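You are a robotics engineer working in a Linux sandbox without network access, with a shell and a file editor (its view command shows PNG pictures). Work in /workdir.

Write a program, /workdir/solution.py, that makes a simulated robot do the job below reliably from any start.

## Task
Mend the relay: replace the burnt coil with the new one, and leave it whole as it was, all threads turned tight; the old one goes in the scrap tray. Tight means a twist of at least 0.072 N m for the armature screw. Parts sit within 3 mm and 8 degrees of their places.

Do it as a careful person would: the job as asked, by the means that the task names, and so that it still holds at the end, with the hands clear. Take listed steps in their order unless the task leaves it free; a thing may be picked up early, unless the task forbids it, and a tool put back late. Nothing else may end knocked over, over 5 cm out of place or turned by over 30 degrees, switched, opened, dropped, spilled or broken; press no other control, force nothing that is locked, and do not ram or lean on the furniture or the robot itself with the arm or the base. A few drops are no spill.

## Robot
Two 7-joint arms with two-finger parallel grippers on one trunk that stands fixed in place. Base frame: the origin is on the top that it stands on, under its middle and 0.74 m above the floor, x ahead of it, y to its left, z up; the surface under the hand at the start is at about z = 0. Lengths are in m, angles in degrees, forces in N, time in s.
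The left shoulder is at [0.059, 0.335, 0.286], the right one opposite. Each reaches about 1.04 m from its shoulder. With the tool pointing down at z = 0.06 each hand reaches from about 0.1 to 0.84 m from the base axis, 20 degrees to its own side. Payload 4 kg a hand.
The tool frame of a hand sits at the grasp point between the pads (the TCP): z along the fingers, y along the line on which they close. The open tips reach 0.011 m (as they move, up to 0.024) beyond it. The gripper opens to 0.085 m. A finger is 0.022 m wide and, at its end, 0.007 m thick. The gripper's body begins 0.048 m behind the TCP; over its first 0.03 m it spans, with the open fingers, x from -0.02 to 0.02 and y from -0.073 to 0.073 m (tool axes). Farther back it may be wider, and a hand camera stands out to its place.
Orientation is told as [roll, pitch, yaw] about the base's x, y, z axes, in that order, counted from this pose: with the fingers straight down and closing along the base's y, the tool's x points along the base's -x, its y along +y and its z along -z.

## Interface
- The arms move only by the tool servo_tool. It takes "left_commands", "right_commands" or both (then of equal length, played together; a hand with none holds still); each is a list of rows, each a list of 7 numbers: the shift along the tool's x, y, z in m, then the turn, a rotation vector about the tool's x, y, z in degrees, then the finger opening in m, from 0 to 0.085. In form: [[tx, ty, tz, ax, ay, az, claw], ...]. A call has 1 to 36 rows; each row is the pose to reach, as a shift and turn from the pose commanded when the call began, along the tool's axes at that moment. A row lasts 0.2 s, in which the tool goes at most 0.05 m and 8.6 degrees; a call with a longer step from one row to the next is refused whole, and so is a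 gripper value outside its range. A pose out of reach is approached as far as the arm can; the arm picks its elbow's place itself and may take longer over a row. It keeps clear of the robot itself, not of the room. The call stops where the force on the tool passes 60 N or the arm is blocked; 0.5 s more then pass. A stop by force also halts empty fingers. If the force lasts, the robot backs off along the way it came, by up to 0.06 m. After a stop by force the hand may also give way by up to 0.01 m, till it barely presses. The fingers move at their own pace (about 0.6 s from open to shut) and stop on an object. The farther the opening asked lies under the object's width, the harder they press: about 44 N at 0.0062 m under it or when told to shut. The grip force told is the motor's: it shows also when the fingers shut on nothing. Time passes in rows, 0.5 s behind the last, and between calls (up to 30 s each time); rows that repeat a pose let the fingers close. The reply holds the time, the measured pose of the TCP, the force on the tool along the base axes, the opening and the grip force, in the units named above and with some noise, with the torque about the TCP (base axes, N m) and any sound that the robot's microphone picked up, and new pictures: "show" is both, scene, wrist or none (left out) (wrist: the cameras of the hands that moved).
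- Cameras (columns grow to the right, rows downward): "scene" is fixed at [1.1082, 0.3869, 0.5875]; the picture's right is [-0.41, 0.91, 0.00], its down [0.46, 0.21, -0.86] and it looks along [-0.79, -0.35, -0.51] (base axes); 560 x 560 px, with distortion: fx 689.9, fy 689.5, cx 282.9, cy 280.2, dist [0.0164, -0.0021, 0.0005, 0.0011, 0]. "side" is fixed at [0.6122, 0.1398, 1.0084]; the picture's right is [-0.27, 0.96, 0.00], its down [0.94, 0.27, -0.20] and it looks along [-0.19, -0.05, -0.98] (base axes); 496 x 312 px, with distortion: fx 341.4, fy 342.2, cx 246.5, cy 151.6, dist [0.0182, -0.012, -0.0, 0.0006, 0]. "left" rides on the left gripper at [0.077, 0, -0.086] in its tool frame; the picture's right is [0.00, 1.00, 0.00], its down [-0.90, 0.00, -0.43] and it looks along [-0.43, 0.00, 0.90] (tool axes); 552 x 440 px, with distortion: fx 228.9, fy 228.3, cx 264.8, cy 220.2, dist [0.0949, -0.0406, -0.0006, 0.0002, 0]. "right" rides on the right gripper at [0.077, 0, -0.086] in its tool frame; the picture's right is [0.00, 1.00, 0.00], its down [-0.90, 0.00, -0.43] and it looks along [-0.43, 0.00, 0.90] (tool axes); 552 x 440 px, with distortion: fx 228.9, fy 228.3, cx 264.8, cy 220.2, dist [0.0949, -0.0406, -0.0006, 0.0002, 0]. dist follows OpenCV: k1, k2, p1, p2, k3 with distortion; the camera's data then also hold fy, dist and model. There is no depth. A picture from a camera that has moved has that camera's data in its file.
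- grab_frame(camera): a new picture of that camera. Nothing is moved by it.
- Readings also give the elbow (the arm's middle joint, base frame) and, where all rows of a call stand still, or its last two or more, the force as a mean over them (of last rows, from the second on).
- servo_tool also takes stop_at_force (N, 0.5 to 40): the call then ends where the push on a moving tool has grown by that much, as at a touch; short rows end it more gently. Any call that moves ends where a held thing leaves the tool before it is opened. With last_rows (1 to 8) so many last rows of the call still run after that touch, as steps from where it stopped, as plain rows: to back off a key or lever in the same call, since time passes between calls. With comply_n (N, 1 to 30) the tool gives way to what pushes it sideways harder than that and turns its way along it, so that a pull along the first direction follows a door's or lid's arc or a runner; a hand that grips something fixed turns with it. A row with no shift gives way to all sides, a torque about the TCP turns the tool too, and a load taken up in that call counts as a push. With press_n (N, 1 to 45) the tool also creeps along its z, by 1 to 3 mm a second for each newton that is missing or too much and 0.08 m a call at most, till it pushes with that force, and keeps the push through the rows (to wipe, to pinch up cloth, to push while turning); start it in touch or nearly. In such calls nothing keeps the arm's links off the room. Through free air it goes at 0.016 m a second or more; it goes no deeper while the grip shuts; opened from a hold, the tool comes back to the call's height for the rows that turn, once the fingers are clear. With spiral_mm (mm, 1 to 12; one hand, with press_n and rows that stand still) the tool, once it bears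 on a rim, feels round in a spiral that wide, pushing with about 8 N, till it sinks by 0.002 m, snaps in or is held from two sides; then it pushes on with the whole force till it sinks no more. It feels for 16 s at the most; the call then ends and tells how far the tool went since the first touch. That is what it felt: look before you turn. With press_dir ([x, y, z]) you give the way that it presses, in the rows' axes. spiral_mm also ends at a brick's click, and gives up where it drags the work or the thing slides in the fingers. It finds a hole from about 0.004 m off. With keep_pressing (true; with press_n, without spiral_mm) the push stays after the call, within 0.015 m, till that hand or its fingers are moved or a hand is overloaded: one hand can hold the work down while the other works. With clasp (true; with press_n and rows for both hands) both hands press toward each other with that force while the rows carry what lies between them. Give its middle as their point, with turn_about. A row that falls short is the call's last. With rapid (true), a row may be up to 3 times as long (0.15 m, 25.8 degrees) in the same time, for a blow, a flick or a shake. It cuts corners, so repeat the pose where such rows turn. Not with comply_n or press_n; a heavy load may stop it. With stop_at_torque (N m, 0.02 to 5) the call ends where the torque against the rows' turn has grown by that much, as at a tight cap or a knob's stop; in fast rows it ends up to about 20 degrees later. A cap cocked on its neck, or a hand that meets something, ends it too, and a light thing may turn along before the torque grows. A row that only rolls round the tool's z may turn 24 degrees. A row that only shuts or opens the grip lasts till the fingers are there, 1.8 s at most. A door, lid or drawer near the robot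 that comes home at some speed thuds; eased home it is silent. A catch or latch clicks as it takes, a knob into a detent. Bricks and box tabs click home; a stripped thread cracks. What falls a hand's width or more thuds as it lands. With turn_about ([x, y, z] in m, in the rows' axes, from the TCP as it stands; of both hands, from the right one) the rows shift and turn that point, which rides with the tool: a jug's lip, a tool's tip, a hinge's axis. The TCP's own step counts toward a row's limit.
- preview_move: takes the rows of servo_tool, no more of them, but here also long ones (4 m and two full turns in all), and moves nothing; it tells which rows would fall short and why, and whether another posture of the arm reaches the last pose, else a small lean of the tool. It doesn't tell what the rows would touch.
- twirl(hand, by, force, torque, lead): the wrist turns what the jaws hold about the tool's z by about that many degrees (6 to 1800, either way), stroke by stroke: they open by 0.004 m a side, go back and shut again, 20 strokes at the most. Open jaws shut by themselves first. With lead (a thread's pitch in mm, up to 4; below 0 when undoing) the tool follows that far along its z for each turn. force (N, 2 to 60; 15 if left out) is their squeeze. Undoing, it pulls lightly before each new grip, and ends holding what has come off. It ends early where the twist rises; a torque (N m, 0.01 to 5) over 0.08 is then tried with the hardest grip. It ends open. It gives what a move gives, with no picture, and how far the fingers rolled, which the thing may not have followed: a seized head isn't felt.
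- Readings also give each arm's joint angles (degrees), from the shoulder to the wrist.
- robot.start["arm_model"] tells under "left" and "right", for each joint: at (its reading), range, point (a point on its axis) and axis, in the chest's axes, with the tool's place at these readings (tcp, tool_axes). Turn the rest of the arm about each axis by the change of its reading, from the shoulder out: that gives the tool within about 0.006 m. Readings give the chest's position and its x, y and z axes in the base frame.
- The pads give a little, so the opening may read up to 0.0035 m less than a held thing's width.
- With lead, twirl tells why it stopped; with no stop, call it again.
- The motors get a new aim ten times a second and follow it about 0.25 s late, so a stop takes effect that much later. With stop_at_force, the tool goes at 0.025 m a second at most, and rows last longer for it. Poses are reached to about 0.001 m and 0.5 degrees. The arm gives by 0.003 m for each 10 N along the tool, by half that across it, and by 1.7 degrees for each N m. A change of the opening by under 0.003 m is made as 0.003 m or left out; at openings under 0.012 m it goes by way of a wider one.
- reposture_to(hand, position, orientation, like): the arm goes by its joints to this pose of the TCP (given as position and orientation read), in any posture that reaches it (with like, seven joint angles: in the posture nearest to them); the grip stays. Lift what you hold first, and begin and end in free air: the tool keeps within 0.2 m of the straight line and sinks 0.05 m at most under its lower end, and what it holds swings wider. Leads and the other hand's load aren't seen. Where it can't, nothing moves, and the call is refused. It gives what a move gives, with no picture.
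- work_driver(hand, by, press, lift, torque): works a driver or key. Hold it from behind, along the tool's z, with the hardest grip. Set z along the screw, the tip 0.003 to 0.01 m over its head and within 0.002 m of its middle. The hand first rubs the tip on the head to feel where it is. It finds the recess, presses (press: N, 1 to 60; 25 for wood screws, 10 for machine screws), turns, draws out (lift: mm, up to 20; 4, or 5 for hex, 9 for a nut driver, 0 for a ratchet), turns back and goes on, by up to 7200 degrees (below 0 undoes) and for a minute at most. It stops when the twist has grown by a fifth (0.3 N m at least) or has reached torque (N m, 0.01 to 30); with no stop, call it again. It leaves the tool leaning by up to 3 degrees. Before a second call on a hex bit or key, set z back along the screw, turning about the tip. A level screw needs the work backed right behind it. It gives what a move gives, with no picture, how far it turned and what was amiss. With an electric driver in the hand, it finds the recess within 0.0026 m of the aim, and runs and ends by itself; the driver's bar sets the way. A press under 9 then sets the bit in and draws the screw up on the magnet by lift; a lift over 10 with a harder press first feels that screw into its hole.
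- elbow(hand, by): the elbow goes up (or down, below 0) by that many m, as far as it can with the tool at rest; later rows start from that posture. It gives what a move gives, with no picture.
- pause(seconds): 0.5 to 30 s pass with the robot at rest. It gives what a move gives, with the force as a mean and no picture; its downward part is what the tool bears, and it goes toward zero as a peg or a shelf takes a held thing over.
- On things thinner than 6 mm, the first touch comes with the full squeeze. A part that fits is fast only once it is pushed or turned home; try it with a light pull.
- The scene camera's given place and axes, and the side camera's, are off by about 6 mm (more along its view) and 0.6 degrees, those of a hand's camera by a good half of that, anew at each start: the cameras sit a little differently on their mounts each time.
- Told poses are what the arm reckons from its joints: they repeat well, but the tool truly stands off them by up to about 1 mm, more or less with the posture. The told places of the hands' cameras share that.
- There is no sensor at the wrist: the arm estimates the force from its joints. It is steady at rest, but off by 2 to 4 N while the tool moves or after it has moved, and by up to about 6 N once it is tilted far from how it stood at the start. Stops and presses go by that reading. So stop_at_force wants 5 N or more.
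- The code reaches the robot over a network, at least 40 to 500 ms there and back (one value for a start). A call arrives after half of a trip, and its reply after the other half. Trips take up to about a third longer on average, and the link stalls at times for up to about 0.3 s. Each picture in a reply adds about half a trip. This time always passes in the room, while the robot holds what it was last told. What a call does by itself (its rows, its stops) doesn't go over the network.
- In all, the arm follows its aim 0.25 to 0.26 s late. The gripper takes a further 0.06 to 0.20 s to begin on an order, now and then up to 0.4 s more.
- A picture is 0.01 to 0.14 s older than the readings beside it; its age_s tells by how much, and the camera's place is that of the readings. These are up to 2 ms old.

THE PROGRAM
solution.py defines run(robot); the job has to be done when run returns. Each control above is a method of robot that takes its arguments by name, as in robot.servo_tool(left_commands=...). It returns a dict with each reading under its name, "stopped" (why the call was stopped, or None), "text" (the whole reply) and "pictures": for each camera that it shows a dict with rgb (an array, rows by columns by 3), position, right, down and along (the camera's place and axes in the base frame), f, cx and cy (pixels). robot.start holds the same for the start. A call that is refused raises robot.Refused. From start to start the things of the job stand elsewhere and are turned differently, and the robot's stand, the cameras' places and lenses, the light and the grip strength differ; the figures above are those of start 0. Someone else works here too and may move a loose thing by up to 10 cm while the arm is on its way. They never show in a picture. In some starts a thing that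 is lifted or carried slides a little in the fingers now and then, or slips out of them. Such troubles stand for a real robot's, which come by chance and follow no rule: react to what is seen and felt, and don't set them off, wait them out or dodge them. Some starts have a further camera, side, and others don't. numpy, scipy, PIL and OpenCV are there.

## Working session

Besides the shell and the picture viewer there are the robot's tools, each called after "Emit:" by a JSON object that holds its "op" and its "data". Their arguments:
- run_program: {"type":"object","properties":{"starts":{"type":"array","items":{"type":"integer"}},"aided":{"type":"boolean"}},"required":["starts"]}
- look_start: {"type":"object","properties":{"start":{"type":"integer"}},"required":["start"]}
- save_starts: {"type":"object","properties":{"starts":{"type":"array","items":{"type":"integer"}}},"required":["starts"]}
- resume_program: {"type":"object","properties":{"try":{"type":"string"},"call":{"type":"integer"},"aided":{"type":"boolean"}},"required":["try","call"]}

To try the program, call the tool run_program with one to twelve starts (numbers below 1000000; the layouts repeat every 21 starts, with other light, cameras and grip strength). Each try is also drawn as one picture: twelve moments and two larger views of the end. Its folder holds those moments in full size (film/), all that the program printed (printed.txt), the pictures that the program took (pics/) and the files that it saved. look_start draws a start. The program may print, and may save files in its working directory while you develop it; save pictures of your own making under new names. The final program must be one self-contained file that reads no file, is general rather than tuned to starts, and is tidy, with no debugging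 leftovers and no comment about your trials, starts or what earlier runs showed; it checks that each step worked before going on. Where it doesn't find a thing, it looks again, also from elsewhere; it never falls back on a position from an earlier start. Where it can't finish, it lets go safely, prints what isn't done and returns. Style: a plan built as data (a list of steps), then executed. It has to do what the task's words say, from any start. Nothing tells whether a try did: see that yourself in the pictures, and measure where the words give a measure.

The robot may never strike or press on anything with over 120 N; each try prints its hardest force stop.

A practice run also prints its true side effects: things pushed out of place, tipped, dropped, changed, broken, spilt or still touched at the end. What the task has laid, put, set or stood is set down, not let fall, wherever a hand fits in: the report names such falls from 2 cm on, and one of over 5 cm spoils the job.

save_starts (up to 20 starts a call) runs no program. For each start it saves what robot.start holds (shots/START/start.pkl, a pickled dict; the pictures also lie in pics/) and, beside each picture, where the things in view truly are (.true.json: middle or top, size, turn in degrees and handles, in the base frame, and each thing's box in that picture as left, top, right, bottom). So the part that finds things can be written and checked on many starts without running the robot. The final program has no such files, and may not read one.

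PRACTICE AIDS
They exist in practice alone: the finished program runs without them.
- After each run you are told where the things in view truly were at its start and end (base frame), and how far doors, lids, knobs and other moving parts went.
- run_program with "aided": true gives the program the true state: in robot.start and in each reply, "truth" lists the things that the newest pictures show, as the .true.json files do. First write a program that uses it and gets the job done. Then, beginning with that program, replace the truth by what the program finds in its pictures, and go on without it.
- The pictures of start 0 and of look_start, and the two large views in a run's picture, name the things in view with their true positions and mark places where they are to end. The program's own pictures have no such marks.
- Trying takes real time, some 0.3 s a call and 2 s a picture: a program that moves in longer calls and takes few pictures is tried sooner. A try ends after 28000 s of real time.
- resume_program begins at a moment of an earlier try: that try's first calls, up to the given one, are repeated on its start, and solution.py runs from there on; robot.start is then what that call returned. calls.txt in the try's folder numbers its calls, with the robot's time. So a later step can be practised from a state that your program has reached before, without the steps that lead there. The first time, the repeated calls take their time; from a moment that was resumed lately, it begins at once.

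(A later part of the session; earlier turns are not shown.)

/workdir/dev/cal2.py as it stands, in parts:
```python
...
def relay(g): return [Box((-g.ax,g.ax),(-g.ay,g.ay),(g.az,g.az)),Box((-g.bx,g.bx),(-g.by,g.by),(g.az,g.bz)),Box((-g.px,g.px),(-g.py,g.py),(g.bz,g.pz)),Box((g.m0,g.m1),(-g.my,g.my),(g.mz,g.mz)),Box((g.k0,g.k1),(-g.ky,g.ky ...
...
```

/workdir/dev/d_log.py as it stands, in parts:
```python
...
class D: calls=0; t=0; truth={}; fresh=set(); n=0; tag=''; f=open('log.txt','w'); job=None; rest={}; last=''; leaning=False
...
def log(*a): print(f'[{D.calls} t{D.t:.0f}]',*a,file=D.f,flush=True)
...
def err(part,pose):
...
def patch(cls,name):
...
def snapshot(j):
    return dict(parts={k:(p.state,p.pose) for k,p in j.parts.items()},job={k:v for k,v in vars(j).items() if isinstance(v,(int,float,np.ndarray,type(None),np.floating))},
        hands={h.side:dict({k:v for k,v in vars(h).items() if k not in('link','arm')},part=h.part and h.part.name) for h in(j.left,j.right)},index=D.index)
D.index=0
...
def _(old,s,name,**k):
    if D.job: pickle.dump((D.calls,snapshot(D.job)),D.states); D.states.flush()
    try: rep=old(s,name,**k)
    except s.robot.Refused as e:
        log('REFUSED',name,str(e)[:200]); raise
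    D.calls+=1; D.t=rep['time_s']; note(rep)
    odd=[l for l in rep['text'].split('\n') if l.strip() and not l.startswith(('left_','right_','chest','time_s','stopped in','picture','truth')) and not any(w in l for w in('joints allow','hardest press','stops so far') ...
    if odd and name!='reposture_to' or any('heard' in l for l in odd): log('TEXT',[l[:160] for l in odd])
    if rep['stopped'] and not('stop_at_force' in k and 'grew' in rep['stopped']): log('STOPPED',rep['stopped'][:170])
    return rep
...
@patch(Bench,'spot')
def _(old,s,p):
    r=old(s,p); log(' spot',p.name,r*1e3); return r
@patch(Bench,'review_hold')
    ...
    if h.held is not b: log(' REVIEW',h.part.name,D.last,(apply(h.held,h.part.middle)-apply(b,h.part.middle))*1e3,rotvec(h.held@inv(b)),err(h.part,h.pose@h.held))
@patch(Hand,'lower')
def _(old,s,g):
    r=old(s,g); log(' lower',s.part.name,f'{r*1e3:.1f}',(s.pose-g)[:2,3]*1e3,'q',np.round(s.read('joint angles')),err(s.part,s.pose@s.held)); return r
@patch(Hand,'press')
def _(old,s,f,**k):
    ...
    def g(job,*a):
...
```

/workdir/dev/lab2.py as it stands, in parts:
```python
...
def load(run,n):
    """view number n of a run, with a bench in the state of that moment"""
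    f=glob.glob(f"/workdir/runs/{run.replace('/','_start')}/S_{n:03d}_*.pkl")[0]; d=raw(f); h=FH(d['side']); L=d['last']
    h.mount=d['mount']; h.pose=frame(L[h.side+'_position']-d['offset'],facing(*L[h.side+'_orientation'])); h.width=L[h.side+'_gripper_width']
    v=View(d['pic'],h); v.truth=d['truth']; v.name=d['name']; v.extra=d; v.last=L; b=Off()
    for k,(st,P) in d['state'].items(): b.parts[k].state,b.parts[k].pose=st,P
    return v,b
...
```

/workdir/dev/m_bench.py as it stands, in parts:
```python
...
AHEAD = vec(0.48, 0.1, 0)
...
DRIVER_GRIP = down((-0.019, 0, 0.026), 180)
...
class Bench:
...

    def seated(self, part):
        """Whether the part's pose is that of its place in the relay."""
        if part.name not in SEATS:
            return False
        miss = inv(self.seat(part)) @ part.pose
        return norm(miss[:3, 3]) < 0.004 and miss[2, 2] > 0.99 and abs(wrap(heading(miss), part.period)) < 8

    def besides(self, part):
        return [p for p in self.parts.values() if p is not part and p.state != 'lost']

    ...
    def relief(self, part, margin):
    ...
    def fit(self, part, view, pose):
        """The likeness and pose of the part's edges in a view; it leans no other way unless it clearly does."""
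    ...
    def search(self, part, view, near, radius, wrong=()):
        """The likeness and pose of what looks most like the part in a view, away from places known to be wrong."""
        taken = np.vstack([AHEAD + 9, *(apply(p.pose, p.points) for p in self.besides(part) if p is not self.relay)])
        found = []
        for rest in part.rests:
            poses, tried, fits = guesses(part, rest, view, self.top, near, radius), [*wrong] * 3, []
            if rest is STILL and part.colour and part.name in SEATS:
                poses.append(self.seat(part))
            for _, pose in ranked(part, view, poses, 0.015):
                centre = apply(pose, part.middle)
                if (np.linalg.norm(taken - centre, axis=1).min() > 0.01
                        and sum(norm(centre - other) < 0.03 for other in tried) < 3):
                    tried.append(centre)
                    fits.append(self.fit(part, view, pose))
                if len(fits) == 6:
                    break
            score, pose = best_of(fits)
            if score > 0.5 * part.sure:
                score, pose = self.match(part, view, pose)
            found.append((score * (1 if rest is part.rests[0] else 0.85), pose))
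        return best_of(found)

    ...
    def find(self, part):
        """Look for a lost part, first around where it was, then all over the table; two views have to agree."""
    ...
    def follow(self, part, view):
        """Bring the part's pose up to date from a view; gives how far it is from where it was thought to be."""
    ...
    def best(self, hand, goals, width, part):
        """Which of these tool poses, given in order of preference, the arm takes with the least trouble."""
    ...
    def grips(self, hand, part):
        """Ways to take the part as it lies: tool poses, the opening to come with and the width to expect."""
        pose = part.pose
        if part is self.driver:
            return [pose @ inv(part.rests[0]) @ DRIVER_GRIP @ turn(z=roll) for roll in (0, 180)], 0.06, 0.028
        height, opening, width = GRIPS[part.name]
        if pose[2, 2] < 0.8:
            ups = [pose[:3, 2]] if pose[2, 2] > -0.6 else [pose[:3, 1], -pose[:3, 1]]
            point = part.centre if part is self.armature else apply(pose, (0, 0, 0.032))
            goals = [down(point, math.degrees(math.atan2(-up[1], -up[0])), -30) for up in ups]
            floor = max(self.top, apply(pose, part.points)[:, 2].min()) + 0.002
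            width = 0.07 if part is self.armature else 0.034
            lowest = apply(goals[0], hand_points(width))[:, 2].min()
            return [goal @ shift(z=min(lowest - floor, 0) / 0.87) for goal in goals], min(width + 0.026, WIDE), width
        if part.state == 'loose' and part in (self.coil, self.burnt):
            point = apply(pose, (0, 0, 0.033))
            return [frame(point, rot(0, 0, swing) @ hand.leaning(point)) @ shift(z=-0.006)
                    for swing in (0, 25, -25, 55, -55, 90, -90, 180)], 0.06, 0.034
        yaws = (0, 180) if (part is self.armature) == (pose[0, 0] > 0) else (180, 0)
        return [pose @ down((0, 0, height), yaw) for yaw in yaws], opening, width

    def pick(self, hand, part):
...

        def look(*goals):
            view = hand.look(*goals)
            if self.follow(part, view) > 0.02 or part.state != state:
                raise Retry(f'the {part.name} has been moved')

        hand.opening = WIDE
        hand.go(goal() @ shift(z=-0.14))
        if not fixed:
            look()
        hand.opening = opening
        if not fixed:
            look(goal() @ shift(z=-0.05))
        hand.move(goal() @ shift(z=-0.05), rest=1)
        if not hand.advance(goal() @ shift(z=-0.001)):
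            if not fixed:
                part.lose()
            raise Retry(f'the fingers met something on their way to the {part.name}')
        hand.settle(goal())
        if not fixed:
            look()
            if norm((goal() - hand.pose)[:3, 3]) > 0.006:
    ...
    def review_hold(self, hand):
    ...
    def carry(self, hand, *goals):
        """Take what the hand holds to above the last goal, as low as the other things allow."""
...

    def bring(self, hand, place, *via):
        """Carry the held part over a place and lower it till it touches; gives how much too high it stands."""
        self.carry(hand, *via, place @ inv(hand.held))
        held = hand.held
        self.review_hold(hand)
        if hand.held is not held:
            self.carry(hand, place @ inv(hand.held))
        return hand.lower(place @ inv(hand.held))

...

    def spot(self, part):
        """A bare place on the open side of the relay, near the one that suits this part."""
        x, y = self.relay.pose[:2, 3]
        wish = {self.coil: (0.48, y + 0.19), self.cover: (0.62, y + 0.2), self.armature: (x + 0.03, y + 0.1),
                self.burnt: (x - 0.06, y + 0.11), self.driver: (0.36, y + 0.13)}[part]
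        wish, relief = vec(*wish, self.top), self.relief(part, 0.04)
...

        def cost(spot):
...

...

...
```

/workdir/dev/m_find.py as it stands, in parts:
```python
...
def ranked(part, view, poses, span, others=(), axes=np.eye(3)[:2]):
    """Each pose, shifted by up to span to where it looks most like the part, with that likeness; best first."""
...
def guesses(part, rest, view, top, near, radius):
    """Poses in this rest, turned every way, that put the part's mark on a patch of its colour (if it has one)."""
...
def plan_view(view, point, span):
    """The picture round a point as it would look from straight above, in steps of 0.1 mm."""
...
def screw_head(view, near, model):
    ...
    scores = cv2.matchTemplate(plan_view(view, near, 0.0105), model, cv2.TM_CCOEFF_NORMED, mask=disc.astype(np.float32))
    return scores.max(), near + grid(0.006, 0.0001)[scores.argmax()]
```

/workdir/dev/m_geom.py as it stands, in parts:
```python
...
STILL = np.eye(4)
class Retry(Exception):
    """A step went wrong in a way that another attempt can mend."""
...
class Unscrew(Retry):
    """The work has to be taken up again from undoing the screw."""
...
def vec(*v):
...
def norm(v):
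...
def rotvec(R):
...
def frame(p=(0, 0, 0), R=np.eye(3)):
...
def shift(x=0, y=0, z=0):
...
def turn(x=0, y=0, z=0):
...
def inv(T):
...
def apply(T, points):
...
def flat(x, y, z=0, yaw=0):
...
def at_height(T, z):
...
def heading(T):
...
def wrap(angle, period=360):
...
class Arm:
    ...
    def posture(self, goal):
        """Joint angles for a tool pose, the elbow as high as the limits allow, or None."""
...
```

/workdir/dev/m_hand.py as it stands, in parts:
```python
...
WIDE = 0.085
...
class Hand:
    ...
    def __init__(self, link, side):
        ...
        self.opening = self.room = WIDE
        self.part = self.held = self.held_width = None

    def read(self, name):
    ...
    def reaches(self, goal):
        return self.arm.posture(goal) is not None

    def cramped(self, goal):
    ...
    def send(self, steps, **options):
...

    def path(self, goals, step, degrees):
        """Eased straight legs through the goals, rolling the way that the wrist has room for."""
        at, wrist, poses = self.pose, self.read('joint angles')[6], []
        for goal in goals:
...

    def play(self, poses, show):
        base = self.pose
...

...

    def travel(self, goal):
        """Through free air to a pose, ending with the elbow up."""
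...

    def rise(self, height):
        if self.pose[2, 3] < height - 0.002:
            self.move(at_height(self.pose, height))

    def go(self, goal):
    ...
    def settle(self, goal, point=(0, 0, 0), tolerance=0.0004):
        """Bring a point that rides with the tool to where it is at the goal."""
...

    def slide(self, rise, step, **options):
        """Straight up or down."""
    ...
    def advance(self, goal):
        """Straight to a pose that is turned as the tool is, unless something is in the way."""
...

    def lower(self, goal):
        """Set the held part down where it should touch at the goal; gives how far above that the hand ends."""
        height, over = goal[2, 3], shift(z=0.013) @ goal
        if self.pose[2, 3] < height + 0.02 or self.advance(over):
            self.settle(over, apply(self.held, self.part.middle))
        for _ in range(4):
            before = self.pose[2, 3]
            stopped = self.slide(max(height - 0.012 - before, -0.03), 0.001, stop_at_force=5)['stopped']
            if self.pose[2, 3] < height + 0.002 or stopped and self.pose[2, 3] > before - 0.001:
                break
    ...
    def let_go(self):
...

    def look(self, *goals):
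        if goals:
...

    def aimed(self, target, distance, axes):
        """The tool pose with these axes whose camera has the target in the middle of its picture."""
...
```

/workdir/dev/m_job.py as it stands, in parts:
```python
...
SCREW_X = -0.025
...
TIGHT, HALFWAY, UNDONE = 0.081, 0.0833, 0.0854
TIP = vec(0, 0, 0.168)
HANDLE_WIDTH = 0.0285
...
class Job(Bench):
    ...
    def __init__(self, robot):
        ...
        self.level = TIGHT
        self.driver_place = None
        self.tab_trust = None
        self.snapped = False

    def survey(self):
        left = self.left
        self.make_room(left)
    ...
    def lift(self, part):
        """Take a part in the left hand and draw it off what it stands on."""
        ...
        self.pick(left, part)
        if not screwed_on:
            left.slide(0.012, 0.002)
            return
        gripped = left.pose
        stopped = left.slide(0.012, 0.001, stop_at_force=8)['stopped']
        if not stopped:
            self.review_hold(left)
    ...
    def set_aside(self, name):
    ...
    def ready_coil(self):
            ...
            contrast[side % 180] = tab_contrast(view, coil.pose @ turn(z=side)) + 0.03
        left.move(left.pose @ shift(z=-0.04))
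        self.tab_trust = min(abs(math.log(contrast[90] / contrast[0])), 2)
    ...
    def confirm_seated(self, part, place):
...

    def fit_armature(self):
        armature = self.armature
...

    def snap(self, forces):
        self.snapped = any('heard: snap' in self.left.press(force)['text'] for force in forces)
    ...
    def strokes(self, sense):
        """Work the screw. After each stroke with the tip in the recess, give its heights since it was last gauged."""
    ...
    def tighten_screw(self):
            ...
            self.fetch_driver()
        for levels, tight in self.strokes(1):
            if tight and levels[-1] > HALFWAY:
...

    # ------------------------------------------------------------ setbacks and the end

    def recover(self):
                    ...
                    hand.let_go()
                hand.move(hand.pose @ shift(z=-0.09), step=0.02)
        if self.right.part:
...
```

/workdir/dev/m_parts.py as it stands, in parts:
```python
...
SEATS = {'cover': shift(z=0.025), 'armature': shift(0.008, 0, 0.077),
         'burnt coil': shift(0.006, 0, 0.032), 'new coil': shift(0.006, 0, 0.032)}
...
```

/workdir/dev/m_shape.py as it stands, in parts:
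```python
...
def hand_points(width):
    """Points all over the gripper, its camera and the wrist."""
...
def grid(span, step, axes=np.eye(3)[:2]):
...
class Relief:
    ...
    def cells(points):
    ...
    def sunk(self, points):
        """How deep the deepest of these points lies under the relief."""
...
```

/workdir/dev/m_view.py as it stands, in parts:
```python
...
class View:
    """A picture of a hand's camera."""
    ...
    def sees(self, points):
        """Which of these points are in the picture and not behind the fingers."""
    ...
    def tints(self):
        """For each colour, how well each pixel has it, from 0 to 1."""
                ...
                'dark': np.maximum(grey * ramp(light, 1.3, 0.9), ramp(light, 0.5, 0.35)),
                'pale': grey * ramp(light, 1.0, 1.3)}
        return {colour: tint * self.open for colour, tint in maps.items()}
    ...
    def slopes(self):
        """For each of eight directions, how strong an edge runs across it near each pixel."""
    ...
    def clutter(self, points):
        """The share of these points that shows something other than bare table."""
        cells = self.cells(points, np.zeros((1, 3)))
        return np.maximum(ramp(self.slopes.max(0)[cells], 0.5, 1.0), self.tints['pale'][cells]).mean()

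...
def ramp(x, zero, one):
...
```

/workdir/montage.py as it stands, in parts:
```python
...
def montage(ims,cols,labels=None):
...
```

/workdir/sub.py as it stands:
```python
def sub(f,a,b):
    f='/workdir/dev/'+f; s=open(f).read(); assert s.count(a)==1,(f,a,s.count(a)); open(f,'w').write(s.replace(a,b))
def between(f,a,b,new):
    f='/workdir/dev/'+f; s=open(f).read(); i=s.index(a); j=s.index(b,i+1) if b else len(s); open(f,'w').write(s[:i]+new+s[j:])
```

```bash
cd /workdir && cat > /tmp/e1.py <<'E'
from sub import *
# ---- hand
sub('m_hand.py','''        self.part = self.held = self.held_width = None
''','''        self.part = self.held = self.held_width = self.view = None
''')
sub('m_hand.py','''        return self.arm.posture(goal) is not None
''','''        """Whether the arm can take this pose, with its wrist clear of the other arm's foot."""
        wrist = apply(goal, np.outer((0.1, 0.2, 0.31), (0, 0, -1)))
        gaps = np.linalg.norm(wrist[:, :2] - self.arm.shoulder[:2] * (1, -1), axis=1)
        return gaps.min() > 0.16 and self.arm.posture(goal) is not None
''')
between('m_hand.py','    def play(','    def travel(','''    def play(self, poses, show=None, **options):
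        base = self.pose
        while poses:
            n = 1
            while n < min(36, len(poses)) and norm(rotvec(inv(base) @ poses[n])) < 170:
                n += 1
            rows, poses = poses[:n], poses[n:]
            if show and not poses:
                options['show'] = show
            reply = self.send([inv(base) @ T for T in rows], **options)
            base = rows[-1]
            if reply['stopped']:
                raise Retry(f'the {self.side} hand was stopped: {reply["stopped"]}')

    def move(self, *goals, step=None, rest=0, **options):
        """Through the goals, and once more to the last one if the hand ends off it."""
        for way in (goals, goals[-1:]):
            self.play(self.path(way, step) + [goals[-1]] * rest, **options)
            miss = inv(goals[-1]) @ self.pose
            if norm(miss[:3, 3]) < 0.006 and norm(rotvec(miss)) < 3:
                return
        raise Retry(f'the {self.side} hand fell short of its goal')

''')
sub('m_hand.py','''    def path(self, goals, step, degrees):
        """Eased straight legs through the goals, rolling the way that the wrist has room for."""
''','''    def path(self, goals, step=None, degrees=8):
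        """Eased straight legs through the goals, rolling the way that the wrist has room for."""
        step = step or (0.025 if self.part else 0.045)
''')
sub('m_hand.py','''            self.move(at_height(self.pose, height))
''','''            self.play(self.path([at_height(self.pose, height)]))

    def back_off(self, distance):
        self.play(self.path([self.pose @ shift(z=-distance)], 0.02))
''')
between('m_hand.py','    def lower(','        for _ in range(4):','''    def lower(self, goal):
        """Set the held part down where it should touch at the goal; gives how far above that the hand ends."""
        over = shift(z=0.013) @ goal
        if self.pose[2, 3] < goal[2, 3] + 0.02 or self.advance(over):
            self.settle(over, apply(self.held, self.part.middle))
        return self.touch_down(goal[2, 3])

    def touch_down(self, height):
''')
between('m_hand.py','    def look(','    def aimed(','''    def look(self, *goals, **options):
        if goals:
            self.move(*goals, rest=2, show='wrist', **options)
        else:
            self.send([STILL] * 2, show='wrist')
        self.view = View(self.link.readings['pictures'][self.side], self)
        return self.view

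''')
# ---- bench
between('m_bench.py','    def seated(','    def besides(','''    def seated(self, part):
        """Whether the part's pose is that of its place in the relay."""
        if part.name not in SEATS:
            return False
        miss = inv(self.seat(part)) @ part.pose
        return norm(miss[:3, 3]) < 0.004 and miss[2, 2] > 0.99 and abs(wrap(heading(miss), part.period)) < 8

''')
between('m_bench.py',"        taken = np.vstack(","                if len(fits) == 6:",'''        relief, core, found = self.relief(part, 0.004), (part.points + part.middle) / 2, []

        def has_room(pose):
            in_relay = part.name in SEATS and norm((pose - self.seat(part))[:3, 3]) < 0.022
            return in_relay or relief.sunk(apply(pose, core)) < 0.01

        for rest in part.rests:
            poses, tried, fits = guesses(part, rest, view, self.top, near, radius), [*wrong] * 3, []
            if rest is STILL and part.colour and part.name in SEATS:
                poses.append(self.seat(part))
            for _, pose in ranked(part, view, poses, 0.015):
                centre = apply(pose, part.middle)
                if has_room(pose) and sum(norm(centre - other) < 0.03 for other in tried) < 3:
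                    tried.append(centre)
                    fits.append(self.fit(part, view, pose))
''')
sub('m_bench.py','''            return [pose @ inv(part.rests[0]) @ DRIVER_GRIP @ turn(z=roll) for roll in (0, 180)], 0.06, 0.028
''','''            grip = pose @ inv(part.rests[0]) @ DRIVER_GRIP
            return [grip @ turn(z=roll) @ turn(y=lean) for lean in (0, 25, -25) for roll in (0, 180)], 0.06, 0.028
''')
sub('m_bench.py','''        def look(*goals):
            view = hand.look(*goals)
''','''        def look(*goals, **options):
            view = hand.look(*goals, **options)
''')
sub('m_bench.py','''            look(goal() @ shift(z=-0.05))
''','''            look(goal() @ shift(z=-0.05), **({} if proper else {'stop_at_force': 15}))
''')
between('m_bench.py','    def bring(','    def spot(','''    def hover(self, hand, place):
        """Carry the held part over a place; gives the hand's pose that puts it there."""
        self.carry(hand, place @ inv(hand.held))
        held = hand.held
        self.review_hold(hand)
        if hand.held is not held:
            self.carry(hand, place @ inv(hand.held))
        return place @ inv(hand.held)

    def bring(self, hand, place):
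        """Carry the held part over a place and lower it till it touches; gives how much too high it stands."""
        return hand.lower(self.hover(hand, place))

    def release(self, hand, state, pose):
        """Let go, back off and give a view of the part."""
        part = hand.part
        hand.let_go()
        part.state, part.pose = state, pose
        hand.back_off(0.05)
        hand.opening = WIDE
        return hand.look(hand.pose @ shift(z=-0.04))

''')
between('m_bench.py','    def spot(',None,'''    def spot(self, part, tried):
        """A bare place on the open side of the relay, near the one that suits this part and away from those tried."""
        x, y = self.relay.pose[:2, 3]
        wish = {self.coil: (0.48, y + 0.19), self.cover: (0.62, y + 0.2), self.armature: (x + 0.03, y + 0.1),
                self.burnt: (x - 0.06, y + 0.11), self.driver: (0.36, y + 0.13)}[part]
        wish = vec(*wish, self.top)
        reliefs = [(self.relief(part, margin), weight) for margin, weight in ((0.005, 3), (0.02, 0.3), (0.035, 0.1))]
        reach = norm((part.high - part.low)[:2] if part is self.cover else part.high - part.low) / 2 + 0.005
        disc = np.array([p for p in grid(reach, 0.006) if norm(p) < reach])

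        def cost(spot):
            points = spot + disc
            seen = [view.clutter(points) for view in self.overviews if view.sees(points).all()]
            crowded = sum(weight for relief, weight in reliefs if relief.sunk(points) > 0.003)
            return norm(spot - wish) + 3 * min(seen, default=0.05) + crowded + sum(norm(spot - t) < 0.05 for t in tried)

        return min((s for s in wish + grid(0.24, 0.02) if 0.085 < s[1] - y < 0.225 and 0.35 < s[0] < 0.72), key=cost)

    def set_down(self, hand):
        """Put the held part on a bare spot, as nearly upright as the grip allows."""
        part, tried, high = hand.part, [], 0
        self.review_hold(hand)
        for rest in (part.rests[0], turn(x=90), turn(x=-90), turn(y=90), turn(y=-90), turn(x=180)):
            tool = rest @ inv(hand.held)
            if tool[2, 2] < -0.35 and tool[2, 0] > -0.7:
                break
        lowest = min(apply(rest, part.points)[:, 2].min(), apply(tool, hand_points(hand.width))[:, 2].min() + 0.001)
        origin = frame(-vec(*apply(rest, part.middle)[:2], lowest)) @ rest
        for _ in range(3):
            tried.append(self.spot(part, tried))
            places = [flat(*tried[-1], yaw + 45 * (part is self.coil)) @ origin for yaw in (0, 90, 180, 270)]
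            places.sort(key=lambda place: norm(rotvec(place @ inv(hand.pose @ hand.held))))
            place = places[self.best(hand, [place @ inv(hand.held) for place in places], hand.width + 0.02, part)]
            before, high = high, self.bring(hand, place)
            if high < 0.004 or abs(high - before) < 0.002:
                break
        place = shift(z=self.top - apply(place, part.points)[:, 2].min()) @ place
        self.follow(part, self.release(hand, 'parked' if rest is STILL else 'loose', place))
''')
# ---- job
sub('m_job.py','''TIP = vec(''','''# The top of the undone screw's head: as it stands in the relay, and as it hangs in the lifted armature.
STANDING_HEAD, HANGING_HEAD = vec(SCREW_X, 0, 0.0885), vec(-0.033, 0, 0.0058)
TIP = vec(''')
sub('m_job.py','''        self.driver_place = None
        self.tab_trust = None
        self.snapped = False
''','''        self.driver_place = self.tab_trust = self.head_picture = None
        self.screw_found = self.snapped = False
''')
sub('m_job.py','''        gripped = left.pose
''','''        gripped = left.pose
        self.head_picture = plan_view(left.view, apply(self.relay.pose, STANDING_HEAD), 0.0045)
''')
between('m_job.py','    def fit_armature(','    def snap(','''    def lead_screw_in(self, goal):
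        """Bring the screw, which hangs loose in the held armature, into the hole in its post."""
        left, hole = self.left, apply(self.relay.pose, STANDING_HEAD)
        left.move(shift(z=0.02) @ goal, shift(z=0.009) @ goal, step=0.003, rest=1)
        for _ in range(8):
            view, near = left.look(), apply(self.armature.pose, HANGING_HEAD)
            score, head = screw_head(view, near, self.head_picture)
            if score < 0.4 or norm(head - near) > 0.0045:
                head = near
            error = vec(*(hole - head)[:2], goal[2, 3] + 0.009 - left.pose[2, 3])
            if norm(error[:2]) < 0.0004 and abs(error[2]) < 0.001:
                break
            left.hop(0.8 * error)
        left.slide(-0.0045, 0.001)
        left.settle(at_height(goal, left.pose[2, 3]))

    def fit_armature(self):
        left, armature = self.left, self.armature
        self.find(armature)
        if armature.state == 'fitted':
            return
        self.set_aside(armature.name)
        self.lift(armature)
        seat, hole = self.seat(armature), apply(self.relay.pose, STANDING_HEAD)
        goal = self.hover(left, seat)
        self.lead_screw_in(goal)
        if left.touch_down(goal[2, 3]) > 0.003:
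            raise Retry('the armature does not lie down on its posts')
        score, head = screw_head(left.look(), hole, self.head_picture)
        if score < 0.4 or norm(head - hole) > 0.002:
            raise Retry('the screw does not stand in its hole')
        self.level, self.screw_found = UNDONE, False
        self.confirm_seated(armature, seat)

''')
sub('m_hand.py','''    def slide(self''','''    def hop(self, way):
        """A very small shift, made in an arc so that the joints do not stick."""
        axes = self.pose[:3, :3]
        self.send([frame(axes.T @ (way + (0, 0, up / 1000))) for up in (3, 6, 6, 5, 4, 3, 2, 1, 0)])

    def slide(self''')
between('m_job.py',"        for levels, tight in self.strokes(1):","    # ------------------------------------------------------------ setbacks",'''        was_tight = False
        for levels, tight in self.strokes(1):
            self.screw_found |= levels[-1] > HALFWAY
            if not self.screw_found:
                self.level = UNDONE
                raise Retry('the driver does not meet the screw')
            if tight and was_tight:
                if levels[-1] > HALFWAY:
                    raise Unscrew('the screw binds before it is down')
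                return
            was_tight = tight

''')
sub('m_job.py',"hand.move(hand.pose @ shift(z=-0.09), step=0.02)","hand.back_off(0.09)")
sub('m_job.py',"left.move(left.pose @ shift(z=-0.04))","left.back_off(0.04)")
# ---- log
sub('d_log.py',"def _(old,s,p):\n    r=old(s,p); log(' spot'","def _(old,s,p,t):\n    r=old(s,p,t); log(' spot'")
between('d_log.py',"@patch(Hand,'lower')","@patch(Hand,'press')","""@patch(Hand,'touch_down')
def _(old,s,g):
    r=old(s,g); log(' lower',s.part.name,f'{r*1e3:.1f}',s.pose[:2,3]*1e3,'q',np.round(s.read('joint angles')),err(s.part,s.pose@s.held)); return r
def _head(view,near,model,old=screw_head):
    r=old(view,near,model); t=D.truth.get('armature screw'); hole=apply(D.job.relay.pose,STANDING_HEAD)
    log(' head',view.name,f'{r[0]:.2f} off',(r[1]-near)[:2]*1e3,'to hole',(r[1]-hole)*1e3,*(('true',(t['centre']-hole)[:2]*1e3,t['foot_top_z'],t['tilt']) if t else())); return r
screw_head=_head
""")
sub('d_log.py',"if k not in('link','arm')}","if k not in('link','arm','view')}")
sub('d_log.py',"    if rep['stopped'] and not('stop_at_force' in k and 'grew' in rep['stopped']): log('STOPPED',rep['stopped'][:170])","""    if 'stop_at_torque' in k and rep['stopped']: log('STOPPED torque',rep['stopped'][:20],rep['left_wrist_torque'],rep['left_joint angles'][6])
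    elif rep['stopped'] and not('stop_at_force' in k and 'as much as was asked' in rep['stopped']): log('STOPPED',rep['stopped'][:170])""")
E
./py /tmp/e1.py && ./mk && grep -n "\.lower(\|\.bring(\|\.path(" dev/m_*.py; ./lg 025/29 254 330 | grep -v "lower\|close" | head -50
```

```text
1727 solution.py
[254 t662] STOPPED stopped in row 3 (left hand): the force on the tool changed by as much as was asked; the commanded pose now lies on the row's line, as far along as the tool got
[255 t664] MOVED coil [0.488, 0.261, 0.021] yaw 39.0 tilt 0
[255 t664] AT relay armature [0.465, 0.231, 0.007] yaw -55.0 tilt 180
[257 t667] match armature parked 044_release 0.03 d [8.25 2.89 0.] err [-7.3 22.11 -0.85] yaw 72.5 tilt 0/180
[257 t667] match armature loose 044_release 0.42 d [5.62 3.06 4.] err [-158.58 2.2 8.05] yaw 22.5 tilt 95/180
[257 t667] match armature loose 044_release 0.50 d [5.18 8.55 4.] err [-167.67 9.02 8.05] yaw 20.3 tilt 102/180
[257 t667] search armature 044_release 0.42 [297.33 240.02 15.05] err [-167.67 9.02 8.05] yaw 20.3 tilt 102/180
[257 t667] TROUBLE Retry the armature is not where it was ['set_aside:1271', 'set_down:1198', 'follow:1015']
[257 t667] == recover
[258 t670] == set_aside
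[260 t675] match armature lost 045_find 0.53 d [14.71 1.25 4.] err [-153.82 1.54 8.05] yaw 18.6 tilt 101/180
[260 t675] match armature lost 045_find 0.51 d [0.12 0.06 0.] err [38.17 -158.8 4.05] yaw 52.7 tilt 90/180
[260 t675] search armature 045_find 0.45 [311.18 232.54 15.05] err [-153.82 1.54 8.05] yaw 18.6 tilt 101/180
[262 t683] match armature lost 046_find 0.43 d [-0.14 0.29 -0.02] err [-149.47 20.68 4.03] yaw -13.8 tilt 90/180
[262 t683] search armature 046_find 0.37 [315.53 251.68 11.03] err [-149.47 20.68 4.03] yaw -13.8 tilt 90/180
[264 t693] match armature lost 047_find 0.54 d [14.76 -5.42 4.] err [-171.5 6.93 8.05] yaw 25.0 tilt 82/180
[264 t693] search armature 047_find 0.46 [293.5 237.93 15.05] err [-171.5 6.93 8.05] yaw 25.0 tilt 82/180
[266 t701] match armature lost 048_find 0.40 d [-0.08 8.49 8.] err [-29.03 -480.22 7.15] yaw 56.3 tilt 0/180
[266 t701] match armature lost 048_find 0.55 d [-1.72 8.07 7.88] err [-30.25 -460.7 12.23] yaw 67.6 tilt 90/180
[266 t701] match armature lost 048_find 0.60 d [9.55 7.96 4.3] err [-157.19 2.17 8.13] yaw 8.0 tilt 85/180
[266 t701] search armature 048_find 0.51 [307.81 233.17 15.13] err [-157.19 2.17 8.13] yaw 8.0 tilt 85/180
[269 t710] match armature lost 049_find 0.54 d [-8.27 -10.46 3.91] err [-165.46 -8.29 12.04] yaw 22.1 tilt 90/180
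[273 t718] match armature lost 050_find 0.49 d [1.6 0.5 -4.09] err [-155.59 2.68 4.04] yaw -7.1 tilt 90/180
[276 t730] match armature lost 051_find 0.54 d [0.03 -0.1 0.] err [-2.2 -493.44 -0.85] yaw 69.6 tilt 0/180
[276 t730] match armature lost 051_find 0.50 d [0.12 0.14 0.] err [-15.07 -466.23 4.05] yaw 69.4 tilt 90/180
[276 t730] match armature lost 051_find 0.59 d [-0.09 0.22 0.] err [-4.04 -488.61 4.05] yaw 67.2 tilt 90/180
[276 t730] search armature 051_find 0.54 [462.8 -262.44 6.15] err [-2.2 -493.44 -0.85] yaw 69.6 tilt 0/180
[279 t742] match armature lost 052_find 0.00 d [0. 0. 0.] err [-2.2 -493.44 -0.85] yaw 69.6 tilt 0/180
[283 t750] match armature lost 053_find 0.00 d [0. 0. 0.] err [-2.2 -493.44 -0.85] yaw 69.6 tilt 0/180
[286 t763] search armature 054_find 0.19 [727.37 -188.43 11.05] err [262.37 -419.43 4.05] yaw -0.4 tilt 90/180
[288 t768] match armature lost 055_find 0.39 d [1.35 2.43 4.] err [-3.37 6.94 3.15] yaw -2.2 tilt 14/180
[288 t768] match armature lost 055_find 0.34 d [-0.16 -0.1 0.04] err [0.31 -11.08 4.13] yaw -76.6 tilt 90/180
[288 t768] search armature 055_find 0.39 [461.63 237.94 10.15] err [-3.37 6.94 3.15] yaw -2.2 tilt 14/180
[290 t774] match armature lost 056_find 0.38 d [0.35 -0.01 0.] err [70.67 -164.41 4.05] yaw 43.7 tilt 90/180
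[290 t774] match armature lost 056_find 0.56 d [0.73 1.45 0.03] err [80.04 -162.34 4.08] yaw 28.7 tilt 90/180
[290 t774] search armature 056_find 0.47 [545.04 68.66 11.08] err [80.04 -162.34 4.08] yaw 28.7 tilt 90/180
[293 t784] match armature lost 057_find 0.07 d [-12.17 9.7 -0.03] err [67.86 -152.64 4.05] yaw 19.4 tilt 90/180
[297 t792] match armature lost 058_find 0.07 d [-6.28 -2.76 7.97] err [73.76 -165.1 12.05] yaw 13.1 tilt 90/180
[300 t797] match armature lost 059_find 0.31 d [-0.95 -0.71 0.] err [166.49 -544.52 -0.85] yaw 41.8 tilt 0/180
[300 t797] match armature lost 059_find 0.62 d [-7.31 2.47 4.] err [29.06 -171.6 8.05] yaw 66.6 tilt 83/180
[300 t797] search armature 059_find 0.52 [494.06 59.4 15.05] err [29.06 -171.6 8.05] yaw 66.6 tilt 83/180
[303 t807] match armature lost 060_find 0.32 d [-0.2 0.7 0.] err [28.86 -170.9 8.05] yaw 67.7 tilt 83/180
[307 t815] match armature lost 061_find 0.73 d [-12.88 -12.25 -0.01] err [16.19 -183.85 8.04] yaw 52.4 tilt 102/180
[311 t821] match armature loose 062_pick 0.41 d [9.98 -11.01 0.04] err [26.17 -194.86 8.08] yaw 52.2 tilt 102/180
[311 t821] match armature loose 062_pick 0.53 d [0.08 -0.29 0.] err [47.32 -199.4 4.05] yaw -85.6 tilt 90/180
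[311 t821] match armature loose 062_pick 0.58 d [0.86 6.96 8.] err [30.09 -202.83 12.05] yaw -17.4 tilt 90/180
[311 t821] search armature 062_pick 0.49 [495.09 28.17 19.05] err [30.09 -202.83 12.05] yaw -17.4 tilt 90/180
[313 t827] STOPPED stopped in row 2 (left hand): the force on the tool passed its limit at 77 N (the readings are from after the stop); the commanded pose is now the measured one
[313 t827] TROUBLE Retry the left hand was stopped: stopped in row 2 (left hand): the force on the tool passed its limit at 77 N (the readings are from after the stop); the commanded pose is now the measured on
[313 t827] == recover
```

```bash
cd /workdir && cat > /tmp/e2.py <<'E'
from sub import *
sub('m_job.py','''        if not screwed_on:
            left.slide(0.012, 0.002)
            return
        gripped = left.pose
        self.head_picture = plan_view(left.view, apply(self.relay.pose, STANDING_HEAD), 0.0045)
''','''        if screwed_on or part is self.armature and self.head_picture is None:
            under = self.seat(part) if screwed_on else part.pose
            self.head_picture = plan_view(left.view, apply(under, STANDING_HEAD), 0.0045)
        if not screwed_on:
            left.slide(0.012, 0.002)
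            return
        gripped = left.pose
''')
sub('m_job.py','''# The top of the undone screw's head: as it stands in the relay, and as it hangs in the lifted armature.
STANDING_HEAD, HANGING_HEAD = vec(SCREW_X, 0, 0.0885), vec(-0.033, 0, 0.0058)
''','''# The top of the undone screw's head in the armature's frame: standing on its post, and hanging free.
STANDING_HEAD, HANGING_HEAD = vec(-0.033, 0, 0.0115), vec(-0.033, 0, 0.0058)
''')
sub('m_job.py',"left, hole = self.left, apply(self.relay.pose, STANDING_HEAD)","left, hole = self.left, apply(self.seat(self.armature), STANDING_HEAD)")
sub('m_job.py',"        seat, hole = self.seat(armature), apply(self.relay.pose, STANDING_HEAD)\n        goal = self.hover(left, seat)\n        self.lead_screw_in(goal)\n","        seat = self.seat(armature)\n        goal, hole = self.hover(left, seat), apply(seat, STANDING_HEAD)\n        self.lead_screw_in(goal, hole)\n")
sub('m_job.py',"def lead_screw_in(self, goal):","def lead_screw_in(self, goal, hole):")
sub('m_job.py',"left, hole = self.left, apply(self.seat(self.armature), STANDING_HEAD)","left = self.left")
sub('d_log.py',"hole=apply(D.job.relay.pose,STANDING_HEAD)","hole=apply(D.job.seat(D.job.armature),STANDING_HEAD)")
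sub('m_find.py',"    return scores.max(), near + grid(0.006","    scores = np.nan_to_num(scores, nan=0, posinf=0)\n    return scores.max(), near + grid(0.006")
E
./py /tmp/e2.py; cat > t6.py <<'E'
from lab2 import *
ims=[];L=[]
for r in sys.argv[1:]:
    d='/workdir/runs/'+r.replace('/','_start'); fs=sorted(glob.glob(d+'/S_*.pkl'))
    ovs=[load(r,n)[0] for n in (1,2,3)]
    n=int(os.path.basename([f for f in fs if 'pick' in f][0])[2:5]); v,b=load(r,n); b.overviews=ovs
    for o in ovs: o.hand.mount=v.hand.mount
    out=[]; t0=time.time()
    for p in (b.coil,b.cover,b.armature,b.burnt):
        s=b.spot(p,[]); out.append(s)
        if p is not b.burnt: p.pose=flat(*s,45*(p is b.coil)); p.state='parked'
    print(r,b.relay.pose[:2,3],[(s[:2]*1e3).round() for s in out],f'{time.time()-t0:.1f}s')
    xs,ys=np.meshgrid(np.arange(.95,.15,-.002),np.arange(.5,-.05,-.002),indexing='ij'); P=np.c_[xs.ravel(),ys.ravel(),0*xs.ravel()]
    im=np.zeros((len(P),3),np.float32)
    for o in ovs[::-1]:
        ok=o.sees(P); im[ok]=o.rgb[o.cells(P,np.zeros((1,3)))][0][ok]
    im=im.reshape(*xs.shape,3)[...,::-1].astype(np.uint8).copy()
    for s,rr,c in zip(out,(37,57,42,37),((0,255,255),(255,255,0),(0,0,255),(0,0,0))): cv2.circle(im,(int((.5-s[1])/.002),int((.95-s[0])/.002)),rr//2,c,1)
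    ims.append(im);L.append(r)
cv2.imwrite('m.png',montage(ims,5,L))
E
./py t6.py 024/2 024/4 025/21 025/25 025/29 025/31 025/32 025/34 025/37 025/38
```

```text
024/2 [0.5  0.07] [array([460., 260.]), array([580., 230.]), array([390., 190.]), array([460., 180.])] 1.6s
024/4 [0.55 0.12] [array([500., 330.]), array([600., 260.]), array([441., 240.]), array([391., 310.])] 1.4s
025/21 [0.45 0.07] [array([480., 260.]), array([600., 250.]), array([380., 210.]), array([470., 180.])] 1.4s
025/25 [0.55 0.12] [array([480., 310.]), array([620., 320.]), array([541., 240.]), array([431., 230.])] 1.3s
025/29 [0.5  0.07] [array([480., 260.]), array([600., 250.]), array([389., 290.]), array([459., 180.])] 1.3s
025/31 [0.5  0.07] [array([480., 260.]), array([620., 270.]), array([530., 190.]), array([440., 180.])] 1.5s
025/32 [0.55 0.12] [array([500., 330.]), array([400., 260.]), array([540., 240.]), array([410., 330.])] 1.5s
025/34 [0.5  0.07] [array([480., 260.]), array([600., 230.]), array([390., 290.]), array([480., 180.])] 1.5s
025/37 [0.5  0.07] [array([520., 260.]), array([400., 270.]), array([570., 190.]), array([360., 160.])] 1.4s
025/38 [0.4  0.07] [array([480., 260.]), array([600., 270.]), array([390., 210.]), array([540., 160.])] 1.3s
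```

View /workdir/m.png

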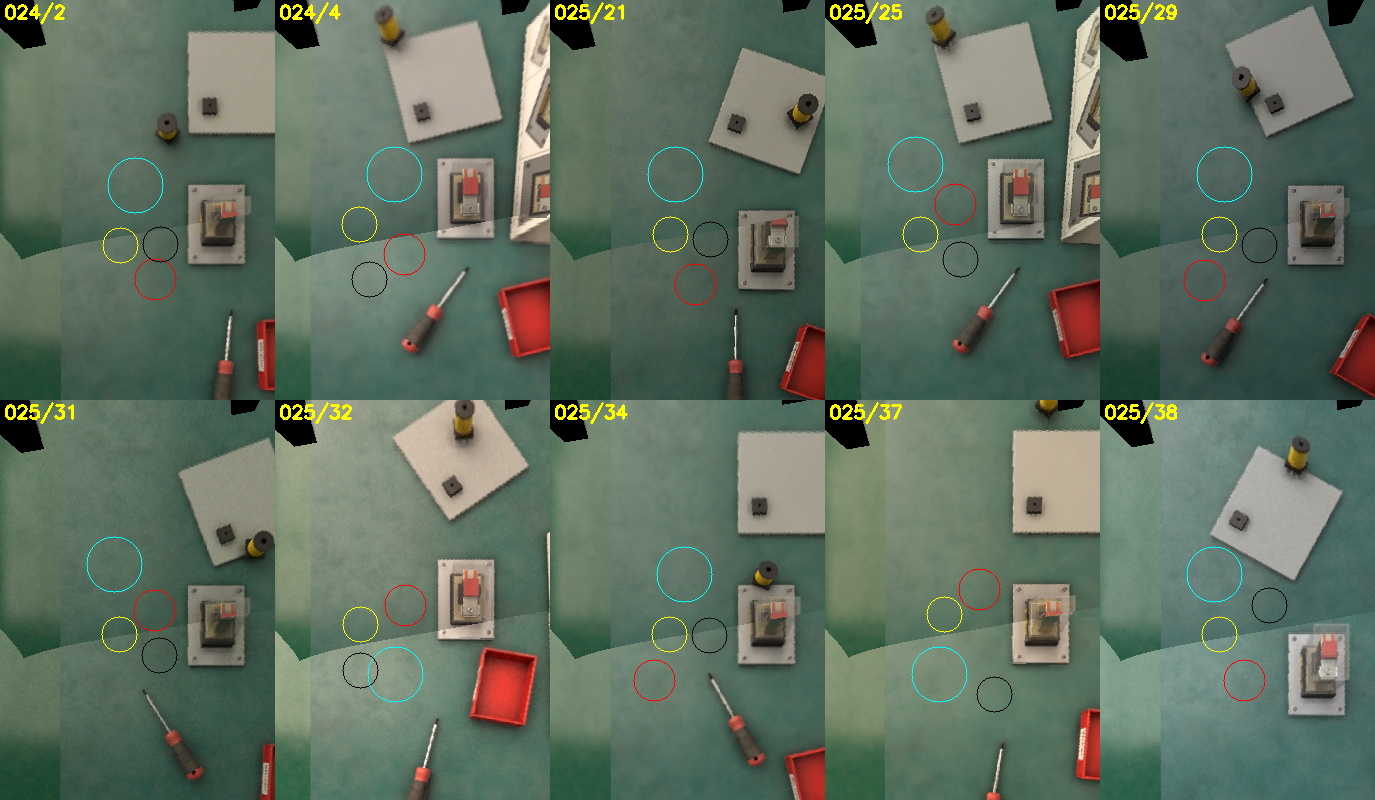

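```bash
cd /workdir && cat > t7.py <<'E'
from lab2 import *
ims=[];L=[]
for r in sys.argv[1:]:
    v,b=load(r,1); g=v.rgb.sum(2); light=cv2.GaussianBlur(g,None,.7)/np.median(g[v.open>.5])
    im=np.dstack([ramp(light,1.3,1.5),ramp(v.slopes.max(0),.5,1.),v.tints['pale']])*255
    ims.append(cv2.resize(im.astype(np.uint8),None,fx=.7,fy=.7,interpolation=cv2.INTER_AREA)); L.append(r)
cv2.imwrite('m.png',montage(ims,4,L))
E
./py t7.py 024/4 025/21 025/25 025/29 025/32 025/34 025/37 025/38
```

```text
(no output)
```

View /workdir/m.png

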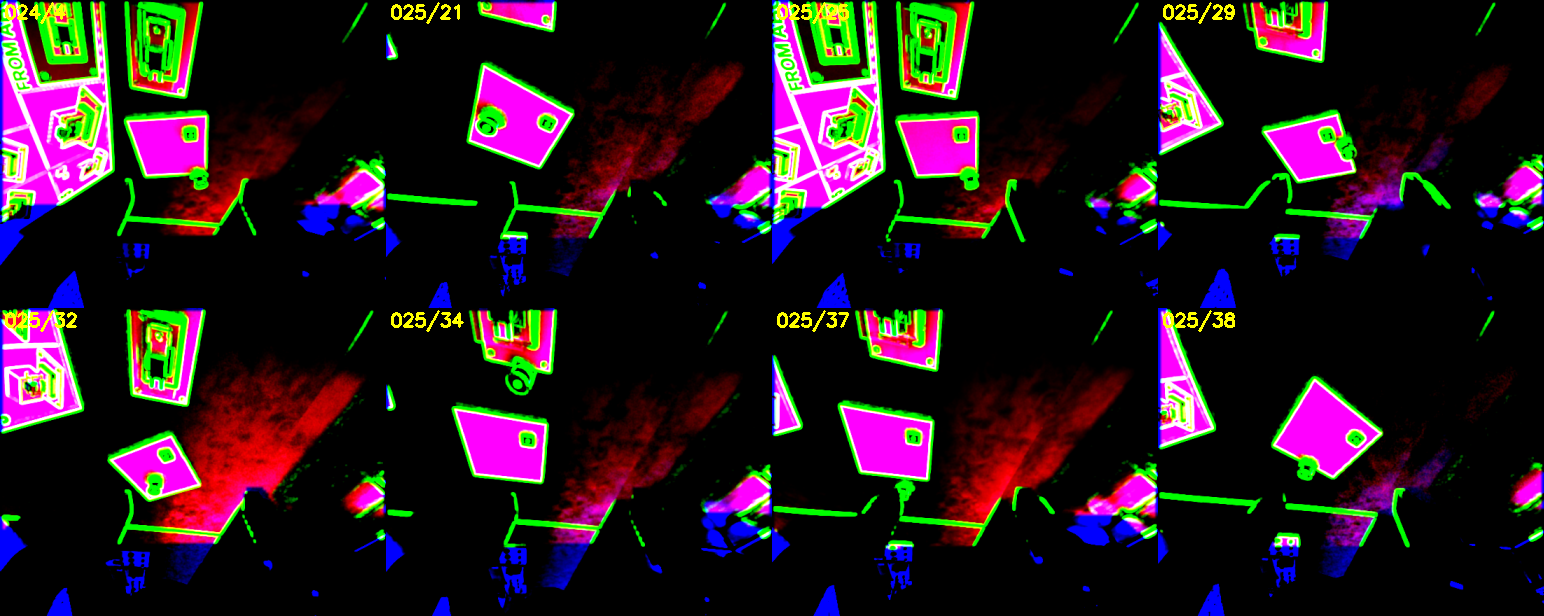

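```bash
cd /workdir && cat > /tmp/e3.py <<'E'
from sub import *
sub('m_view.py',"""                'pale': grey * ramp(light, 1.0, 1.3)}""","""                'pale': grey * ramp(light, 1.0, 1.3),
                'white': grey * ramp(light, 1.4, 1.6)}""")
sub('m_view.py',"self.tints['pale'][cells]).mean()","self.tints['white'][cells]).mean()")
E
./py /tmp/e3.py; ./py t6.py 024/2 024/4 025/21 025/25 025/29 025/31 025/32 025/34 025/37 025/38; cat > t8.py <<'E'
from lab2 import *
for r,ns in (('025/29',range(44,63)),('025/37',None)):
    if ns is None: ns=[int(os.path.basename(f)[2:5]) for f in sorted(glob.glob('/workdir/runs/025_start37/S_*find.pkl'))][:14]
    for n in ns:
        v,b=load(r,n); A=b.armature
        if A.state!='lost': continue
        t0=time.time(); s,p=b.search(A,v,AHEAD,.6); print(r,v.name,f'{s:.2f}',p is not None and (apply(p,A.middle)*1e3).round(),err(A,p,v),f'{time.time()-t0:.1f}s')
E
./py t8.py
```

```text
024/2 [0.5  0.07] [array([460., 260.]), array([620., 270.]), array([530., 190.]), array([380., 180.])] 1.3s
024/4 [0.55 0.12] [array([480., 310.]), array([620., 320.]), array([541., 240.]), array([411., 230.])] 1.3s
025/21 [0.45 0.07] [array([480., 260.]), array([620., 270.]), array([380., 210.]), array([470., 180.])] 1.4s
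025/25 [0.55 0.12] [array([480., 310.]), array([620., 320.]), array([541., 240.]), array([431., 230.])] 1.1s
025/29 [0.5  0.07] [array([480., 260.]), array([620., 270.]), array([529., 190.]), array([379., 280.])] 1.4s
025/31 [0.5  0.07] [array([480., 260.]), array([620., 270.]), array([530., 190.]), array([440., 180.])] 1.5s
025/32 [0.55 0.12] [array([480., 310.]), array([620., 320.]), array([680., 220.]), array([430., 230.])] 1.4s
025/34 [0.5  0.07] [array([480., 260.]), array([620., 270.]), array([530., 190.]), array([380., 260.])] 1.5s
025/37 [0.5  0.07] [array([480., 260.]), array([620., 270.]), array([530., 190.]), array([400., 200.])] 1.4s
025/38 [0.4  0.07] [array([480., 260.]), array([600., 270.]), array([390., 210.]), array([540., 160.])] 1.4s
025/29 025/29 045_find 0.34 [301. 248.  11.] err [-163.6   16.5    4. ] yaw 25.5 tilt 90/180 2.7s
025/29 025/29 046_find 0.37 [319. 242.  11.] err [-145.7   11.4    4. ] yaw -3.4 tilt 90/180 3.1s
025/29 025/29 047_find 0.11 [491.  86.  83.] err [  26.  -145.2   76.1] yaw 55.0 tilt 0/180 1.3s
025/29 025/29 048_find 0.47 [ 435. -230.   19.] err [ -30.3 -460.7   12.2] yaw 67.6 tilt 90/180 3.5s
025/29 025/29 049_find 0.43 [447. 220.  15.] err [-17.8 -11.2   8. ] yaw 1.9 tilt 76/180 4.1s
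025/29 025/29 050_find 0.08 [205. 274.  11.] err [-259.9   43.2    4. ] yaw 81.7 tilt 90/180 1.4s
025/29 025/29 051_find 0.54 [ 463. -262.    6.] err [  -2.2 -493.4   -0.9] yaw 69.6 tilt 0/180 3.5s
025/29 025/29 052_find 0.23 [460. 239.   6.] err [-5.3  7.6 -0.9] yaw 5.1 tilt 0/180 1.5s
025/29 025/29 053_find 0.50 [465. 267.   6.] err [ 0.5 35.7 -0.5] yaw 76.0 tilt 3/180 3.1s
025/29 025/29 054_find 0.19 [499.  80.  83.] err [  34.2 -150.8   76.1] yaw 55.0 tilt 0/180 1.5s
025/29 025/29 055_find 0.39 [462. 238.  10.] err [-3.4  6.9  3.1] yaw -2.2 tilt 14/180 3.0s
025/29 025/29 056_find 0.12 [498.  70.  83.] err [  33.  -160.5   76.1] yaw 53.1 tilt 0/180 0.7s
025/29 025/29 057_find 0.16 [514.  55.  83.] err [  48.8 -175.6   76.1] yaw 55.4 tilt 0/180 0.6s
025/29 025/29 058_find 0.16 [467. 227.   6.] err [ 1.7 -4.3 -0.9] yaw -4.3 tilt 0/180 1.5s
025/29 025/29 059_find 0.31 [ 631. -314.    6.] err [ 166.5 -544.5   -0.9] yaw 41.8 tilt 0/180 2.8s
025/29 025/29 060_find 0.11 [509.  55.  83.] err [  44.4 -175.7   76.1] yaw 54.4 tilt 0/180 0.6s
025/29 025/29 061_find 0.26 [458. 275.   6.] err [-6.6 44.3 -0.9] yaw 81.5 tilt 0/180 1.0s
025/37 025/37 040_find 0.84 [503.  70.  84.] err [ 1.  -0.1  0.4] yaw 0.9 tilt 0/0 3.3s
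025/37 025/37 041_find 0.82 [503.  70.  84.] err [ 1.3 -0.   0.4] yaw -0.9 tilt 0/0 3.7s
025/37 025/37 042_find 0.83 [502.  70.  84.] err [0.4 0.2 0.4] yaw 1.0 tilt 0/0 3.2s
025/37 025/37 043_find 0.87 [502.  70.  84.] err [ 0.1 -0.2  0.4] yaw 0.6 tilt 0/0 3.4s
025/37 025/37 044_find 0.83 [503.  70.  84.] err [ 0.5 -0.2  0.4] yaw -0.2 tilt 0/0 3.1s
025/37 025/37 045_find 0.72 [504.  71.  84.] err [1.8 0.7 0.4] yaw -1.4 tilt 0/0 3.9s
025/37 025/37 046_find 0.88 [504.  70.  84.] err [1.5 0.2 0.4] yaw 0.2 tilt 0/0 1.5s
025/37 025/37 047_find 0.89 [503.  70.  84.] err [ 0.6 -0.1  0.4] yaw 0.3 tilt 0/0 4.0s
025/37 025/37 048_find 0.65 [504.  72.  84.] err [1.9 1.6 0.4] yaw 0.4 tilt 0/0 3.7s
025/37 025/37 049_find 0.81 [502.  70.  85.] err [ 0.5 -0.2  1.2] yaw 1.7 tilt 3/0 1.3s
025/37 025/37 050_find 0.87 [502.  70.  84.] err [0.3 0.3 0.4] yaw -0.2 tilt 0/0 3.7s
025/37 025/37 051_find 0.71 [506.  70.  84.] err [ 3.8 -0.3  0.4] yaw 0.4 tilt 0/0 1.3s
```

```bash
cd /workdir && ./mk d_log.py
```

```text
1848 solution.py
```

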